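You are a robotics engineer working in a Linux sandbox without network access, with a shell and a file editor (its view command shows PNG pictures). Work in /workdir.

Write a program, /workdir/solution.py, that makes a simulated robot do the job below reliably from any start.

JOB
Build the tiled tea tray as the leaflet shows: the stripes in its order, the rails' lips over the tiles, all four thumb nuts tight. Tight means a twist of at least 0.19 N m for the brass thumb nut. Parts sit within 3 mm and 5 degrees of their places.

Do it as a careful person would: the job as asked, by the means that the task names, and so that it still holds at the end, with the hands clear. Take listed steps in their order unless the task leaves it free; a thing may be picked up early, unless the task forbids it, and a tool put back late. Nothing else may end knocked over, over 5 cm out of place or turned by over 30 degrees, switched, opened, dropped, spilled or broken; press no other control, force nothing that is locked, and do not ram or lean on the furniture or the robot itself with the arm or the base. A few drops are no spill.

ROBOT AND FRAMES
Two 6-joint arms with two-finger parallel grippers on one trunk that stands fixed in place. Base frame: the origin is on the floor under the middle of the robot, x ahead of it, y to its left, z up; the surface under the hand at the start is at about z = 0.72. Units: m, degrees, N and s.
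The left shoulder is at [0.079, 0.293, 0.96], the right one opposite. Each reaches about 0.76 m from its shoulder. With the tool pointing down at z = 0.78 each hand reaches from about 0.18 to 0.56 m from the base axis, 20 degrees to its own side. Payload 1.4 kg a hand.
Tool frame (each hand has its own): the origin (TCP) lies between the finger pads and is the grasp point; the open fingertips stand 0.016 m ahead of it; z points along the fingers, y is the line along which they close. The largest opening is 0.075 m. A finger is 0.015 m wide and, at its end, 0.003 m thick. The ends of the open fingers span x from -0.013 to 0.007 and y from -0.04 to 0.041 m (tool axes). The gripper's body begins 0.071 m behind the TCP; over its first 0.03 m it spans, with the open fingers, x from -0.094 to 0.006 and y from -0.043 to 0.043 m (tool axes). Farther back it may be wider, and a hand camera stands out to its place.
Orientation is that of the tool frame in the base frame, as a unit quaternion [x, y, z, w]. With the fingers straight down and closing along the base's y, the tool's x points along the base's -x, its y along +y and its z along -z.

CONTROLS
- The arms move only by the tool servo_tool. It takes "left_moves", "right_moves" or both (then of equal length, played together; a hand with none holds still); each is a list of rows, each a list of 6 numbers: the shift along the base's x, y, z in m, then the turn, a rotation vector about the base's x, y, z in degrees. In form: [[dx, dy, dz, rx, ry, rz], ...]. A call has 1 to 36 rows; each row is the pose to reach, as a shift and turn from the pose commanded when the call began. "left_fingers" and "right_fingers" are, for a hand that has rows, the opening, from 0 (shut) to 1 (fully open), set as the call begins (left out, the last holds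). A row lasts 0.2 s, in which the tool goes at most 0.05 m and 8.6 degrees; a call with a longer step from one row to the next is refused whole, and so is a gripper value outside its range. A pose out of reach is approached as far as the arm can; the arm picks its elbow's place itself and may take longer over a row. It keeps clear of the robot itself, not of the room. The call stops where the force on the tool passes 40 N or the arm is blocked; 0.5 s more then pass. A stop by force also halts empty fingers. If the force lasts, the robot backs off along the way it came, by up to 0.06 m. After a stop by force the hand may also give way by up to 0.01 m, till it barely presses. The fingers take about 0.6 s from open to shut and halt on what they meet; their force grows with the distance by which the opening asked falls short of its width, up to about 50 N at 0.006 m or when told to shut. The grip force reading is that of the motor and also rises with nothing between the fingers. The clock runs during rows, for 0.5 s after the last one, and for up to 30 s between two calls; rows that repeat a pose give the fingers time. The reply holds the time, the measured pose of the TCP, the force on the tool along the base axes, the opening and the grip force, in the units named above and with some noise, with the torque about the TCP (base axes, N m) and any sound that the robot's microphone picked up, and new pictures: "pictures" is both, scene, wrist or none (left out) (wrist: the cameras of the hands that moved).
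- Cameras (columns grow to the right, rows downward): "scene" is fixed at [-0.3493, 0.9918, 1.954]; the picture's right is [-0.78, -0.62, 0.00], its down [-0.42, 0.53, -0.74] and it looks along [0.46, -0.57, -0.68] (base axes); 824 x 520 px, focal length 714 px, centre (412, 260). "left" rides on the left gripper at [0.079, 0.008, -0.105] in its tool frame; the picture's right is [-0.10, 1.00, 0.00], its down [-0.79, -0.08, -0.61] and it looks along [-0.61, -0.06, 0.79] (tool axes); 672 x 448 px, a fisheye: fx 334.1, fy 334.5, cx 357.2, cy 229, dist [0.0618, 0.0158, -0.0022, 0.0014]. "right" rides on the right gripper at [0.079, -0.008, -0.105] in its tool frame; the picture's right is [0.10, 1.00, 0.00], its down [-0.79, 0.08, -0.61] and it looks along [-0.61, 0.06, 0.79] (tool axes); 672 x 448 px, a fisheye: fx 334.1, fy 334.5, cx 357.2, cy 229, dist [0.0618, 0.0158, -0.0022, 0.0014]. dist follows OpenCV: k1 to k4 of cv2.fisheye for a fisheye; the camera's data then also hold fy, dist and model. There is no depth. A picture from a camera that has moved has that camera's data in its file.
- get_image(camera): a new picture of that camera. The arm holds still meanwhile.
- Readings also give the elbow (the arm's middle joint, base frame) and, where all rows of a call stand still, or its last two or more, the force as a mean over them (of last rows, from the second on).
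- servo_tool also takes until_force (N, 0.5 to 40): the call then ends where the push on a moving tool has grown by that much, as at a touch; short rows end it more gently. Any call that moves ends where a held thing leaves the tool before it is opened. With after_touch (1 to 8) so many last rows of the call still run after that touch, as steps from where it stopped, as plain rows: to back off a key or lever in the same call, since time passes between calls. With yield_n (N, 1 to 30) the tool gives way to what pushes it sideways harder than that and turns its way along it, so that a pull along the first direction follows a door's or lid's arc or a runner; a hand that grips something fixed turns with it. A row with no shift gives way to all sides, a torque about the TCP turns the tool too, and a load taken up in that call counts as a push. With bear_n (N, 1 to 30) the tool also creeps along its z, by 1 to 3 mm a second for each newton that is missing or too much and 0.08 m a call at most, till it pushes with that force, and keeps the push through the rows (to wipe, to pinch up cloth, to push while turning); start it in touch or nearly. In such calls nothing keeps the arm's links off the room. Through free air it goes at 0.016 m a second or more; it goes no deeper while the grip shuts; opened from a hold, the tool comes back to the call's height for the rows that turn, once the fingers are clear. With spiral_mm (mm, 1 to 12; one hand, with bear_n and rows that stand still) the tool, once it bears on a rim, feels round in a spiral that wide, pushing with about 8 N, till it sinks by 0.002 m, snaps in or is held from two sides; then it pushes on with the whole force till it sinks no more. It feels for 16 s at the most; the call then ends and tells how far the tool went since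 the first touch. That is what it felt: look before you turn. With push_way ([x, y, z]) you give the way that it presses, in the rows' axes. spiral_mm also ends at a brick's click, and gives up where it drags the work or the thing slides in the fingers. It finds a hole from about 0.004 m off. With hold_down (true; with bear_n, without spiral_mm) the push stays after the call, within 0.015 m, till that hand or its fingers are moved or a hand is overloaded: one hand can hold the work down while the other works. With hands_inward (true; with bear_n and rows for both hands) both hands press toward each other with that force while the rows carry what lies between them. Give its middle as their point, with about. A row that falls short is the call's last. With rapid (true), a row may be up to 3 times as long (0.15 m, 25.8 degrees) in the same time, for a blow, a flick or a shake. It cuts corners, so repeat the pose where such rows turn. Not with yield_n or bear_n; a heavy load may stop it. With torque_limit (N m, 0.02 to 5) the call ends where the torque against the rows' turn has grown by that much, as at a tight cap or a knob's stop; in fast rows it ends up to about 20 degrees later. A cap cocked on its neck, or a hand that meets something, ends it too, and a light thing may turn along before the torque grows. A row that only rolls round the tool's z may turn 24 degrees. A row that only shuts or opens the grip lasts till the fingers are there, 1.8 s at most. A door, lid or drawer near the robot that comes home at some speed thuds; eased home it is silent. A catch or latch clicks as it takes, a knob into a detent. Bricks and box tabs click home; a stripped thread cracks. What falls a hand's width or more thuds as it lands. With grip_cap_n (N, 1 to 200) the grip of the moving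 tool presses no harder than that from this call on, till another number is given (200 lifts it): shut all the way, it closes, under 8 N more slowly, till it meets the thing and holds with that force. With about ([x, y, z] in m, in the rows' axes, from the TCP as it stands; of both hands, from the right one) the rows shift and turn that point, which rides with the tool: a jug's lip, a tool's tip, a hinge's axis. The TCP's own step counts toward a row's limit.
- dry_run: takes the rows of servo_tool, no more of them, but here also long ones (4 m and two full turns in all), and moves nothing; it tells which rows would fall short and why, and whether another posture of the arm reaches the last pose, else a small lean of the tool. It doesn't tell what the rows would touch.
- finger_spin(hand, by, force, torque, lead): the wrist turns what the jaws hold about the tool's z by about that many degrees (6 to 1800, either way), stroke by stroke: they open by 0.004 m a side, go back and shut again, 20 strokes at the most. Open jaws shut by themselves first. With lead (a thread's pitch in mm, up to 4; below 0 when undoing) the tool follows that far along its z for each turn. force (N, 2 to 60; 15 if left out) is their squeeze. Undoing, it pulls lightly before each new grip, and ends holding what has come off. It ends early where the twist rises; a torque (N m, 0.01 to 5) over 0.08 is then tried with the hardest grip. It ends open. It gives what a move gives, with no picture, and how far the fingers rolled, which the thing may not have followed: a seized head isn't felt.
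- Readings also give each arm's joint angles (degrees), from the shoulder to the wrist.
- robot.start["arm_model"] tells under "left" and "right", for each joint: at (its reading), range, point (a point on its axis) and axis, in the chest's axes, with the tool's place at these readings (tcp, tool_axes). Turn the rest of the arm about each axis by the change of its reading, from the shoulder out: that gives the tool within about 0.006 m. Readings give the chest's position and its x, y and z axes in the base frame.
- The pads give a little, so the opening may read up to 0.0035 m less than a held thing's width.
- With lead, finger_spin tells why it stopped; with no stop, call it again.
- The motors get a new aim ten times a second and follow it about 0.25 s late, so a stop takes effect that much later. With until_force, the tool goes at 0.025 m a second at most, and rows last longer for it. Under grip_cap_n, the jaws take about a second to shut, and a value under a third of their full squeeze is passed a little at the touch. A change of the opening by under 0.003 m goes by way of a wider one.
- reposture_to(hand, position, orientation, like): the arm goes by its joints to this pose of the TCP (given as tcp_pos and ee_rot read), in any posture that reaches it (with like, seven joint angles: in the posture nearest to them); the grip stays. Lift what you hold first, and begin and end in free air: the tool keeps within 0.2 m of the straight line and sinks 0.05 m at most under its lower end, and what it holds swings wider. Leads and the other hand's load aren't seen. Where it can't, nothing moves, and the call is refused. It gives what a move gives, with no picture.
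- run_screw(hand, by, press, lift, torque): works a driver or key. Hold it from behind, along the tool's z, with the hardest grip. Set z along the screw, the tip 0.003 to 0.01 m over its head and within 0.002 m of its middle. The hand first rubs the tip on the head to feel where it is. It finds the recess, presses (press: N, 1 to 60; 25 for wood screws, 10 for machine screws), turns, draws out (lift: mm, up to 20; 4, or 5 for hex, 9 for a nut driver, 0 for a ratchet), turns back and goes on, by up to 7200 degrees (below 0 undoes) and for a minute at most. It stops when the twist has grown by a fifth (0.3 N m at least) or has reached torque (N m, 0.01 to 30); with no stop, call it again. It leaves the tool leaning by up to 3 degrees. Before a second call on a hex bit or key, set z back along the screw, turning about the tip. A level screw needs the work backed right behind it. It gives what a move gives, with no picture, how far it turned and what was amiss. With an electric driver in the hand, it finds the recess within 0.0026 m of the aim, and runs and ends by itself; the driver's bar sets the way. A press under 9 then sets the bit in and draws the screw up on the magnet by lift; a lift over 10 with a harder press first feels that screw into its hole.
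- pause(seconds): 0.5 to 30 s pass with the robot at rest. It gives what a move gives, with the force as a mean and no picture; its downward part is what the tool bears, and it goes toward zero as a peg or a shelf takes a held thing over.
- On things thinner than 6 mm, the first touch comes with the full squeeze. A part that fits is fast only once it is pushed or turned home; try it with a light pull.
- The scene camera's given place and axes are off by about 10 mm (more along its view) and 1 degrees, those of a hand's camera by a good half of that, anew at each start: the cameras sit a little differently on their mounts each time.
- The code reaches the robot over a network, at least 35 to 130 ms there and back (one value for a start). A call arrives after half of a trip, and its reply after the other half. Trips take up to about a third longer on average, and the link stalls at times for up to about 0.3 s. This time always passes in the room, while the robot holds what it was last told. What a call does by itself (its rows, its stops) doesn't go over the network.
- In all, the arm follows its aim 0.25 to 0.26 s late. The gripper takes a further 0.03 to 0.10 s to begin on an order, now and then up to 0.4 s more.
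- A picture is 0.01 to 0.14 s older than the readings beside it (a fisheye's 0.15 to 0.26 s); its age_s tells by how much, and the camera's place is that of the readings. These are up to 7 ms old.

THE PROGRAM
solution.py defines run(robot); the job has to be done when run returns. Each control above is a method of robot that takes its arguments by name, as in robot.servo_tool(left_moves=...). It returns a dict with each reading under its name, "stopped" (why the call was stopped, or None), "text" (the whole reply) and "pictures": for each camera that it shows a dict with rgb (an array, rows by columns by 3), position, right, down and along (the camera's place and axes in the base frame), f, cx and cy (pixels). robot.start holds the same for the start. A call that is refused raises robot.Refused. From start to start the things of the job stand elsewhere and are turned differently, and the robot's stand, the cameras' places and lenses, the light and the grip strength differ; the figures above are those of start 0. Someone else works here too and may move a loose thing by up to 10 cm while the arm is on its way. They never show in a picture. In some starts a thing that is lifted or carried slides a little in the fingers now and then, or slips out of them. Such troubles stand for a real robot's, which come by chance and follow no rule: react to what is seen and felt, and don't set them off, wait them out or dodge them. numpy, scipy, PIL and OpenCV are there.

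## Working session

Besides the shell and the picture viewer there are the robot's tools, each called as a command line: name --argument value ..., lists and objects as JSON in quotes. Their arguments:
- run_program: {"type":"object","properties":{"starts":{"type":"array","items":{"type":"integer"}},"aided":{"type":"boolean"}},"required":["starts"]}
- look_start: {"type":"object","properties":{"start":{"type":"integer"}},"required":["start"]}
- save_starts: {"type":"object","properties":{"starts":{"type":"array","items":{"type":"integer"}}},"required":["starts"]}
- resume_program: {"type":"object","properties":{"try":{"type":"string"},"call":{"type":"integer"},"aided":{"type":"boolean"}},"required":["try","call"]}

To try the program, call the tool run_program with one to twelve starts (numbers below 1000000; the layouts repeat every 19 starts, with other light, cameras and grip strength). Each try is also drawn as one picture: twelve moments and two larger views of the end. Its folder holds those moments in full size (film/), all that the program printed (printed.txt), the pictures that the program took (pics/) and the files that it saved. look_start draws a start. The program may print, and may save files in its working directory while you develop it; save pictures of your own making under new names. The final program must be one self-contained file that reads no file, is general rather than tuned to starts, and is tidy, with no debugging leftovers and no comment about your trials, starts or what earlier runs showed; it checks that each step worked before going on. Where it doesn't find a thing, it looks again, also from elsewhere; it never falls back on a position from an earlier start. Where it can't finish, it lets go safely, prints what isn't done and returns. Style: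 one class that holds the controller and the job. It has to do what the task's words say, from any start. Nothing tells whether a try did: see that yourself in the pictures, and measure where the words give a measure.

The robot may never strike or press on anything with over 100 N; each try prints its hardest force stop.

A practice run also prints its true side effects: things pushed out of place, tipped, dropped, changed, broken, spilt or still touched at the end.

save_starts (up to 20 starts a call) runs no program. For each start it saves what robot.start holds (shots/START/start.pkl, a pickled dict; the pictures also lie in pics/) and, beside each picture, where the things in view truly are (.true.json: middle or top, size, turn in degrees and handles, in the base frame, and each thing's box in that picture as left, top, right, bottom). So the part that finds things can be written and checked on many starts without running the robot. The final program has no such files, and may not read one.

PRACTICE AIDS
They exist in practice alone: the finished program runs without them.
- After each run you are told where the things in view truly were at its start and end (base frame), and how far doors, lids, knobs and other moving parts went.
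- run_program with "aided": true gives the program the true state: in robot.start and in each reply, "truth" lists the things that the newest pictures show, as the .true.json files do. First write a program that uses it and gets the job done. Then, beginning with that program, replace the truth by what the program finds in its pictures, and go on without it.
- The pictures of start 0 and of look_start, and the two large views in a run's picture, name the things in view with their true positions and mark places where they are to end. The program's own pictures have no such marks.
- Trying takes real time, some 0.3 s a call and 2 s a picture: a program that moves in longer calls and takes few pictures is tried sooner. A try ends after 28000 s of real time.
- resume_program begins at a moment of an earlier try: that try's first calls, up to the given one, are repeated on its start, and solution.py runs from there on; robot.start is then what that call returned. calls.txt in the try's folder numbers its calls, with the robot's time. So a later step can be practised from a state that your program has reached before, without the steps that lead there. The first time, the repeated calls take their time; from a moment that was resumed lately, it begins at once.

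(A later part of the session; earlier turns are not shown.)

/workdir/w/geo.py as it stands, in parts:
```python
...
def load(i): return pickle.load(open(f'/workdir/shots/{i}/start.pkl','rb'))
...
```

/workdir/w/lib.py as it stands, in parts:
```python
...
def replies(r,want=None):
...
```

View /workdir/w/a.png

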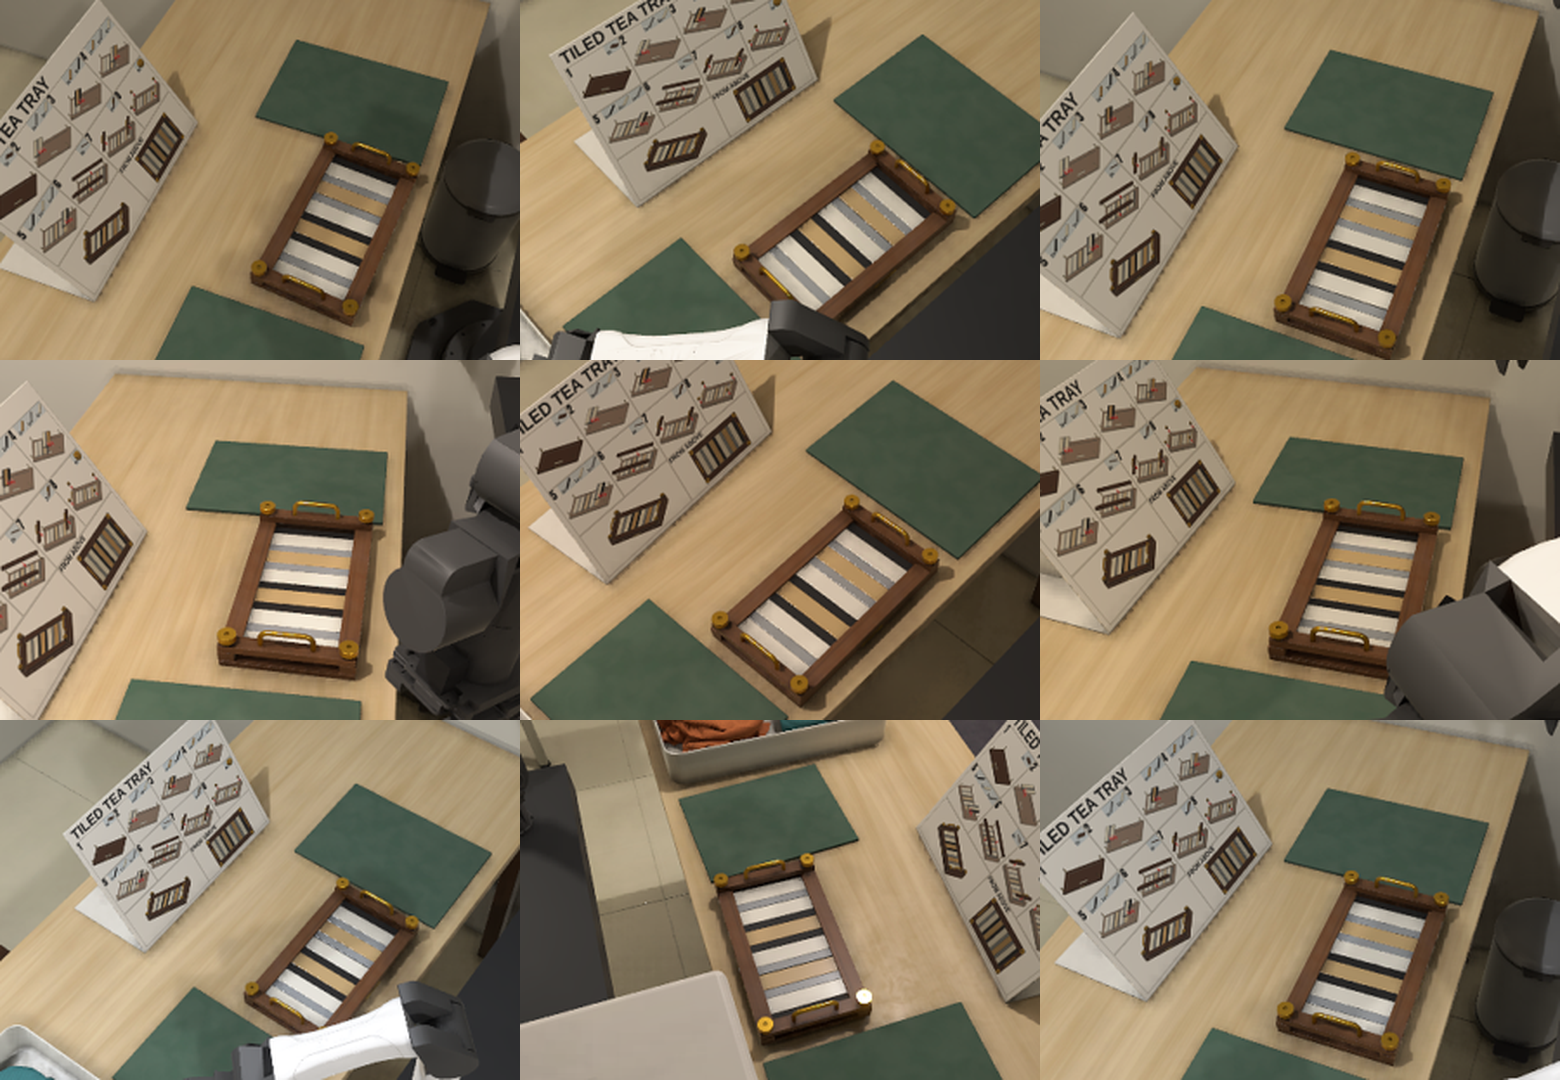

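```bash
cd /workdir; cat src/z_dev.py | sed -n '1,109p' | grep -n "replies" ; python - <<'E'
import pickle,glob,re,collections
for r in (119,120,121,122,123,125,126,127,128,134,124,129):
    f=open(f'runs/019_start{r}/replies.pkl','rb'); rs=[]
    try:
        while True: rs.append(pickle.load(f))
    except EOFError: pass
    if len(rs)==1: rs=rs[0]
    c=collections.Counter()
    for x in rs:
        d=x if isinstance(x,dict) else [y for y in x if isinstance(y,dict)][-1]
        if d.get('stopped'): c[str(d['stopped'])[:50]]+=1
        for m in re.findall(r'(?:sound|heard|microphone)[^\n]*',d.get('text','')): c[m[:60]]+=1
    print(r,dict(c))
E
```

```text
75:        self.f = open('replies.pkl', 'wb')
119 {'stopped in row 5 (left hand): the torque grew by t': 1, 'stopped in row 2 (right hand): the torque grew by ': 1, 'stopped in row 12 (right hand): the torque grew by': 1}
120 {'stopped in row 12 (left hand): the torque grew by ': 1, 'stopped in row 13 (right hand): the torque grew by': 1}
121 {'stopped in row 8 (left hand): the held thing left ': 2, 'stopped in row 12 (left hand): the torque grew by ': 1, 'stopped in row 9 (left hand): the torque grew by t': 1}
122 {'stopped in row 6 (left hand): the torque grew by t': 1, 'stopped in row 8 (right hand): the torque grew by ': 1}
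123 {'stopped in row 5 (left hand): the torque grew by t': 1, 'stopped in row 13 (right hand): the torque grew by': 1}
125 {'stopped in row 12 (right hand): the torque grew by': 1, 'stopped in row 8 (left hand): the torque grew by t': 1, 'stopped in row 6 (right hand): the torque grew by ': 1}
126 {'stopped in row 6 (left hand): the torque grew by t': 1}
127 {'stopped in row 6 (left hand): the torque grew by t': 1, 'stopped in row 10 (right hand): the torque grew by': 1, 'stopped in row 5 (right hand): the torque grew by ': 1}
128 {'stopped in row 11 (left hand): the held thing left': 1, 'stopped in row 12 (left hand): the held thing left': 1, 'stopped in row 11 (right hand): the held thing lef': 1, 'stopped in row 4 (left hand): the torque grew by t': 1, 'stopped in row 12 (left hand): the torque grew by ': 1, 'stopped in row 5 (left hand): the torque grew by t': 1, 'stopped in row 8 (left hand): the torque grew by t': 1, 'stopped in row 6 (right hand): the torque grew by ': 1, 'stopped in row 16 (right hand): the held thing lef': 1, 'stopped in row 3 (right hand): the torque grew by ': 1, 'stopped in row 8 (right hand): the torque grew by ': 1}
134 {}
124 {}
129 {}
```

```bash
cd /workdir; grep -B14 -A12 "TROUBLE a place" runs/019_start121/log.txt | cut -c1-190; echo; grep -B10 -A6 "TROUBLE a place" runs/019_start123/log.txt | cut -c1-190
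```

```text
 400  956.6 line_up [5.9 -0.8 0.0 0.2 2.9 1.1]
 401  958.5    . l [444.9 163.3 805.7 1.4] lag [0.6 -0.5 -2.8 -0.2 0.1 -0.1] F [6.1 -2.1 -1.4] Mz 0.03 G 60 gap 6.4    
 402  960.1    . l [437.6 163.6 803.3 0.7] lag [0.3 -1.4 -1.9 -0.5 -0.0 0.3] F [4.5 -0.7 0.2] Mz 0.02 G 60 gap 6.4   PIC 
 402  960.1 firm [-0.5 2.1 -0.1 0.2 0.2 0.2] fix [1.1 -0.2 -0.1 -0.1 0.0 0.1] share 0.80 held 0.25 [-17.0 1.8 21.2] [-0.0 4.6 -0.3]
 402  960.1 line_up [-3.1 -0.1 -1.2 -0.2 -4.5 0.6]
 403  961.7    . l [441.2 165.2 806.0 -0.2] lag [0.2 0.1 -1.2 -0.0 -0.0 -0.2] F [2.5 -0.9 -0.8] Mz -0.03 G 60 gap 6.4   PIC 
 403  961.7 firm [0.8 -1.3 -0.1 0.1 -0.2 -0.3] fix [1.9 -1.5 -0.2 0.0 -0.2 -0.2] share 0.79 held 0.30 [-15.5 2.7 21.7] [-0.0 9.2 -1.1]
 403  961.7 line_up [0.3 -0.6 0.7 0.6 -5.7 0.1]
 404  963.2    . l [442.3 165.7 806.7 -0.1] lag [0.0 -0.0 -1.1 0.4 -0.5 -0.0] F [-3.7 1.6 0.5] Mz 0.03 G 60 gap 6.4   PIC 
 404  963.2 firm [0.3 0.4 -0.2 -0.1 -0.1 0.1] fix [2.3 -1.1 -0.5 -0.1 -0.2 -0.1] share 0.77 held 0.28 [-15.5 3.4 22.2] [-0.1 13.8 -0.9]
 404  963.2 line_up [2.1 -0.3 0.7 0.6 -6.8 0.0]
 405  964.8    . l [443.2 165.2 807.5 -0.1] lag [0.7 -0.8 -1.1 0.0 -0.2 0.1] F [-5.1 0.0 -0.1] Mz -0.03 G 60 gap 6.4   PIC 
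 405  964.8 firm [0.2 -0.5 -0.1 0.0 -0.0 -0.1] fix [2.5 -1.6 -0.6 -0.1 -0.2 -0.2] share 0.77 held 0.35 [-15.7 2.7 22.0] [-0.2 19.3 -0.3]
 405  964.8 line_up [3.7 -1.0 1.5 0.0 -8.0 -0.6]
 405  964.8 TROUBLE a place is out of the left hand's reach
 406  967.1    . l [443.2 164.9 806.9 -0.3] lag [0.7 -1.1 -1.7 -0.0 -0.3 -0.1] F [3.7 -0.9 -0.1] Mz 0.00 G 0 gap 14.1    
 407  968.9    . l [428.6 169.9 869.5 -0.1] lag [0.2 -0.6 -0.7 0.0 0.4 0.1] F [-1.6 -1.0 -1.6] Mz 0.02 G 0 gap 14.1    
 408  972.6    . l [451.8 166.7 829.5 -49.1] lag [-2.2 0.8 -1.1 0.2 0.4 -0.1] F [3.3 -1.0 0.2] Mz -0.03 G 42 gap 0.1   PIC 
 408  972.6 look [0.8 -0.0 -0.3 0.0 -0.0 0.2] fix [0.8 -0.0 -0.3 0.0 -0.0 0.2] share 0.70
 409  976.9    . l [454.0 155.3 830.5 10.1] lag [-0.2 -0.4 -0.6 -0.2 0.2 -0.3] F [-3.0 0.8 0.1] Mz -0.03 G 43 gap 0.1   PIC 
 409  976.9 look [0.4 0.2 0.4 -0.2 0.2 -0.1] fix [1.2 0.2 0.1 -0.1 0.1 0.0] share 0.77
 409  976.9 scan [463.8 151.3 720.0] found bar [462.2 130.9 747.1 1.0] 0.74 missing []
 410  988.0    . l [441.6 140.7 795.3 1.7] lag [-0.3 0.8 1.6 -0.1 -0.1 -0.1] F [0.2 0.2 0.9] Mz 0.01 G 0 gap 33.9   PIC 
 410  988.0 look [0.4 -0.6 0.1 0.1 -0.1 -0.2] fix [1.5 -0.5 0.2 -0.0 0.1 -0.1] share 0.77 focus 0.79 [462.1 131.0 747.0 0.8] tilt 0.00
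 410  988.0 PLAN bar [462.1 131.0 747.0 0.8] left cost 0.08 off -20.00 rot [0.0 0.0 0.0] spot None
 411  990.3    . l [441.1 141.3 767.9 1.8] lag [-0.2 0.6 0.5 0.3 0.1 -0.1] F [-3.0 1.4 1.0] Mz 0.05 G 0 gap 33.9    
 412  991.7    . l [441.0 141.7 766.4 1.8] lag [-0.3 1.0 -1.0 0.1 0.0 -0.0] F [3.7 -1.7 0.2] Mz -0.02 G 60 gap 22.1    

 399 1023.2 STROKE right 15 17
 400 1029.5    . r [337.5 -459.9 770.7 -13.0] lag [-3.0 -1.0 0.7 -0.1 -0.2 0.2] F [-0.1 -0.3 1.1] Mz 0.04 G 0 gap 37.2   PIC 
 400 1029.5 look [-0.5 -0.2 -2.3 -0.2 0.1 0.0] fix [-0.5 -0.2 -2.3 -0.2 0.1 0.0] share 0.66 focus 0.57 [338.5 -447.6 720.0 1.2] tilt 0.00
 400 1029.5 PLAN nut [338.5 -447.6 720.0 1.2] right cost 0.37 off -2.23 rot [0.0 -8.0 0.0] spot None
 401 1031.3    . r [340.5 -458.5 746.3 -13.0] lag [0.1 0.1 -0.0 -0.1 -0.2 0.2] F [-0.2 0.0 1.6] Mz 0.03 G 0 gap 37.2    
 402 1032.7    . r [340.5 -458.6 746.1 -13.0] lag [0.1 -0.0 -0.2 -0.1 -0.2 0.2] F [-1.7 0.7 2.8] Mz 0.01 G 58 gap 24.8    
 402 1032.7 gripped nut gap 24.80 of 25.60
 403 1033.9    . r [340.9 -458.5 760.1 -12.9] lag [0.4 -0.0 -0.9 -0.2 -0.0 0.1] F [1.7 -0.6 -1.7] Mz 0.00 G 58 gap 24.8    
 404 1040.2    . r [361.5 114.4 814.2 1.5] lag [-0.6 -3.2 -1.0 -0.1 0.1 0.1] F [-0.6 0.2 0.5] Mz 0.02 G 59 gap 24.8   PIC 
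 404 1040.2 look [-0.2 -1.5 0.3 -0.1 0.2 0.1] fix [-0.2 -1.5 0.3 -0.1 0.2 0.1] share 0.77 held 0.39 [-0.7 0.5 22.3] [-2.0 -1.1 -14.9]
 404 1040.2 TROUBLE a place is out of the right hand's reach
 405 1042.1    . r [361.4 114.3 814.1 1.5] lag [-0.7 -1.9 -1.1 -0.1 0.1 0.1] F [0.0 -0.4 0.6] Mz 0.05 G 59 gap 24.8    
 406 1043.3    . r [359.2 111.0 832.4 1.5] lag [-0.4 -0.6 -3.2 -0.1 0.1 -0.0] F [-0.4 -1.3 -2.2] Mz 0.03 G 58 gap 24.8    
 407 1047.2    . r [450.3 -10.7 784.1 -43.5] lag [-1.0 0.6 2.1 -0.2 -0.1 0.1] F [0.7 -0.5 1.0] Mz -0.01 G 58 gap 24.8   PIC 
 407 1047.2 look [-0.2 -2.4 0.3 -0.0 0.2 0.2] fix [-0.2 -2.4 0.3 -0.0 0.2 0.2] share 0.74 held 0.35 [-0.7 0.8 21.8] [-1.9 -2.2 -14.9]
 408 1049.3    . r [450.9 -8.1 766.5 -43.8] lag [-0.5 0.7 -0.2 -0.1 0.0 -0.1] F [-2.5 -3.0 1.2] Mz -0.02 G 58 gap 24.8    
 409 1050.4    . r [450.7 -7.6 766.6 -43.8] lag [-0.7 1.2 -0.1 -0.0 -0.0 -0.1] F [0.5 -0.5 0.3] Mz 0.02 G 0 gap 36.8    
```

```bash
cd /workdir; awk '$1>=355 && $1<=400' runs/019_start121/log.txt | grep -vE "wide register" | cut -c1-175 | grep -E "TROUBLE|PLAN|gripped|scan|PECK|STEP|G 60 gap [0-9]\.|INSPECT|THREAD" | head -50; python w/v.py 019_start121 390 395 400 405 -s 0.8 -c 2
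```

```text
 356  865.5 gripped bar gap 22.00 of 23.00
 358  869.1 TROUBLE the left hand was stopped
 362  879.3 scan [462.6 32.0 720.0] found bar [458.8 8.3 740.0 -91.0] 0.76 missing []
 363  890.3 PLAN bar [458.7 8.4 740.0 -90.9] left cost 0.26 off -20.00 rot [0.0 0.0 0.0] spot None
 365  894.1 gripped bar gap 21.90 of 23.00
 366  895.4    . l [458.6 40.4 772.6 -90.5] lag [-0.6 0.4 -1.8 -0.1 -0.1 0.0] F [0.0 0.5 0.6] Mz 0.04 G 60 gap 6.4    
 367  900.1    . l [439.7 138.1 805.3 0.3] lag [0.1 1.0 0.0 -0.1 0.2 -0.2] F [-0.6 0.2 0.5] Mz 0.01 G 60 gap 6.4   PIC 
 368  902.9    . l [443.8 154.3 805.4 -0.2] lag [2.2 -8.4 -1.2 -2.3 -1.1 -0.8] F [-4.7 -2.1 0.1] Mz -0.28 G 60 gap 6.4   PIC 
 369  904.4    . l [444.1 159.2 806.9 0.3] lag [4.6 -12.3 -1.9 -3.6 -1.1 -1.2] F [-4.4 -1.5 0.0] Mz -0.29 G 60 gap 6.3   PIC 
 370  905.9    . l [441.1 163.4 804.1 0.6] lag [3.8 -10.2 -3.9 -3.3 -0.9 -1.5] F [-3.8 -1.8 -1.5] Mz -0.35 G 60 gap 6.4   PIC 
 371  908.5    . l [436.4 160.8 794.2 0.4] lag [-1.5 -3.6 -1.3 -1.0 0.5 -0.1] F [4.1 -2.2 -0.5] Mz 0.00 G 60 gap 6.4   PIC 
 372  910.0    . l [438.8 161.7 794.9 0.6] lag [-2.1 -3.9 -1.3 -1.4 0.3 -0.4] F [3.7 -1.6 -0.8] Mz -0.10 G 60 gap 6.4   PIC 
 373  911.5    . l [442.8 162.5 796.5 0.7] lag [-0.4 -4.3 0.3 -1.3 0.4 -0.5] F [-2.6 -1.4 0.8] Mz -0.08 G 60 gap 6.4   PIC 
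 374  913.1    . l [442.5 162.0 794.5 0.9] lag [1.4 -6.3 -0.5 -1.8 -0.1 -0.3] F [4.0 -3.3 0.6] Mz -0.10 G 60 gap 6.4   PIC 
 375  914.7    . l [441.9 162.3 794.5 1.0] lag [3.1 -7.5 -0.8 -2.2 -0.5 -0.5] F [3.8 -3.8 0.9] Mz -0.13 G 60 gap 6.4   PIC 
 376  916.2    . l [441.3 162.5 794.2 1.0] lag [4.5 -8.8 -1.4 -2.7 -1.1 -0.8] F [4.3 -3.8 0.8] Mz -0.11 G 60 gap 6.4   PIC 
 377  918.2    . l [441.1 162.3 804.7 0.9] lag [-0.3 -0.2 -1.5 -0.1 0.2 -0.1] F [-0.8 0.5 -1.2] Mz 0.00 G 60 gap 6.4    
 378  919.6    . l [439.3 163.6 803.0 1.3] lag [0.0 -0.6 -1.8 -0.4 -0.0 -0.2] F [1.7 -0.6 -1.1] Mz -0.03 G 60 gap 6.4   PIC 
 379  921.1    . l [439.4 163.8 805.6 0.6] lag [-0.1 -0.3 -1.1 -0.3 0.0 0.1] F [-3.2 0.7 -0.2] Mz 0.03 G 60 gap 6.4   PIC 
 380  922.6    . l [442.8 164.0 806.1 -0.3] lag [0.9 0.1 -0.8 0.1 -0.2 -0.3] F [7.1 -4.4 -0.5] Mz -0.07 G 60 gap 6.4   PIC 
 381  924.1    . l [444.0 162.7 806.2 -0.3] lag [1.2 -1.8 -0.8 -0.1 -0.5 -0.3] F [-5.0 0.7 0.6] Mz -0.05 G 60 gap 6.4   PIC 
 382  926.4    . l [440.8 163.4 798.3 -0.0] lag [-0.8 -0.6 1.4 -0.0 -0.0 -0.0] F [-3.8 0.1 3.1] Mz -0.02 G 60 gap 6.4   PIC 
 383  927.9    . l [439.8 163.4 796.1 -0.2] lag [-0.6 -1.3 0.5 -0.2 0.3 -0.2] F [5.1 -0.1 0.6] Mz 0.01 G 60 gap 6.4   PIC 
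 384  929.5    . l [439.1 163.3 794.2 0.2] lag [-0.2 -1.9 -1.8 -0.5 0.3 -0.1] F [8.4 -3.5 -3.8] Mz -0.08 G 60 gap 6.4   PIC 
 385  931.1    . l [437.9 163.1 796.6 0.2] lag [-0.6 -2.3 -0.8 -0.9 0.4 -0.1] F [4.3 -2.0 -1.2] Mz 0.01 G 60 gap 6.4   PIC 
 386  932.7    . l [436.8 162.2 796.9 0.3] lag [-1.5 -3.4 -0.5 -1.2 0.6 0.1] F [4.3 -1.8 -0.6] Mz 0.04 G 60 gap 6.4   PIC 
 387  934.4    . l [436.3 161.9 796.4 0.9] lag [-3.2 -4.7 0.4 -1.7 1.0 0.6] F [-0.4 -0.6 0.0] Mz 0.05 G 60 gap 6.4   PIC 
 388  936.2    . l [439.1 162.1 795.5 1.1] lag [-3.3 -5.6 0.6 -1.6 0.8 0.7] F [-2.0 -1.5 0.6] Mz 0.07 G 60 gap 6.4   PIC 
 389  938.0    . l [438.5 161.5 804.4 0.9] lag [-0.6 -0.6 -3.1 -0.3 0.1 -0.2] F [0.1 -0.1 -1.3] Mz 0.06 G 60 gap 6.4    
 390  939.4    . l [440.7 163.5 803.4 1.0] lag [-1.7 -0.7 -1.9 -0.4 0.4 -0.2] F [4.1 -1.4 -0.9] Mz 0.02 G 60 gap 6.4   PIC 
 391  941.0    . l [445.2 165.1 805.6 1.2] lag [0.1 0.5 -0.8 0.0 -0.2 -0.1] F [-5.5 1.6 -0.4] Mz -0.01 G 60 gap 6.4   PIC 
 392  942.7    . l [447.0 165.0 806.1 0.8] lag [0.5 0.5 -0.7 0.2 -0.1 -0.1] F [-4.5 0.4 -0.5] Mz 0.00 G 60 gap 6.4   PIC 
 393  944.3    . l [447.5 163.9 806.5 0.8] lag [0.5 -1.0 -1.1 0.0 -0.6 -0.0] F [-5.0 0.9 0.2] Mz 0.00 G 60 gap 6.4   PIC 
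 394  946.7    . l [446.1 163.1 797.8 0.8] lag [1.6 -2.3 0.6 -0.9 -0.4 -0.1] F [-5.3 0.0 2.1] Mz -0.06 G 60 gap 6.4   PIC 
 395  948.3    . l [442.1 163.1 794.3 0.5] lag [0.4 -2.5 -2.6 -0.9 -0.1 -0.4] F [5.6 -3.0 -2.2] Mz -0.08 G 60 gap 6.4   PIC 
 397  951.8    . l [437.9 162.7 797.2 1.4] lag [-1.1 -3.5 -1.1 -1.2 0.4 0.6] F [0.7 -0.7 0.2] Mz 0.03 G 60 gap 6.4   PIC 
 398  953.4    . l [437.4 162.4 795.6 1.1] lag [-1.4 -4.5 -1.4 -1.3 0.7 0.6] F [3.5 -1.2 -0.8] Mz 0.09 G 60 gap 6.4   PIC 
 399  955.0    . l [438.8 162.9 796.0 1.0] lag [-2.4 -5.3 -1.0 -1.6 0.8 0.6] F [2.5 -3.8 -0.9] Mz 0.09 G 60 gap 6.4   PIC 
 400  956.6    . l [444.2 163.8 796.5 1.5] lag [-0.9 -5.7 -0.4 -1.2 0.2 0.7] F [-4.6 -0.1 -0.1] Mz 0.12 G 60 gap 6.4   PIC 
```

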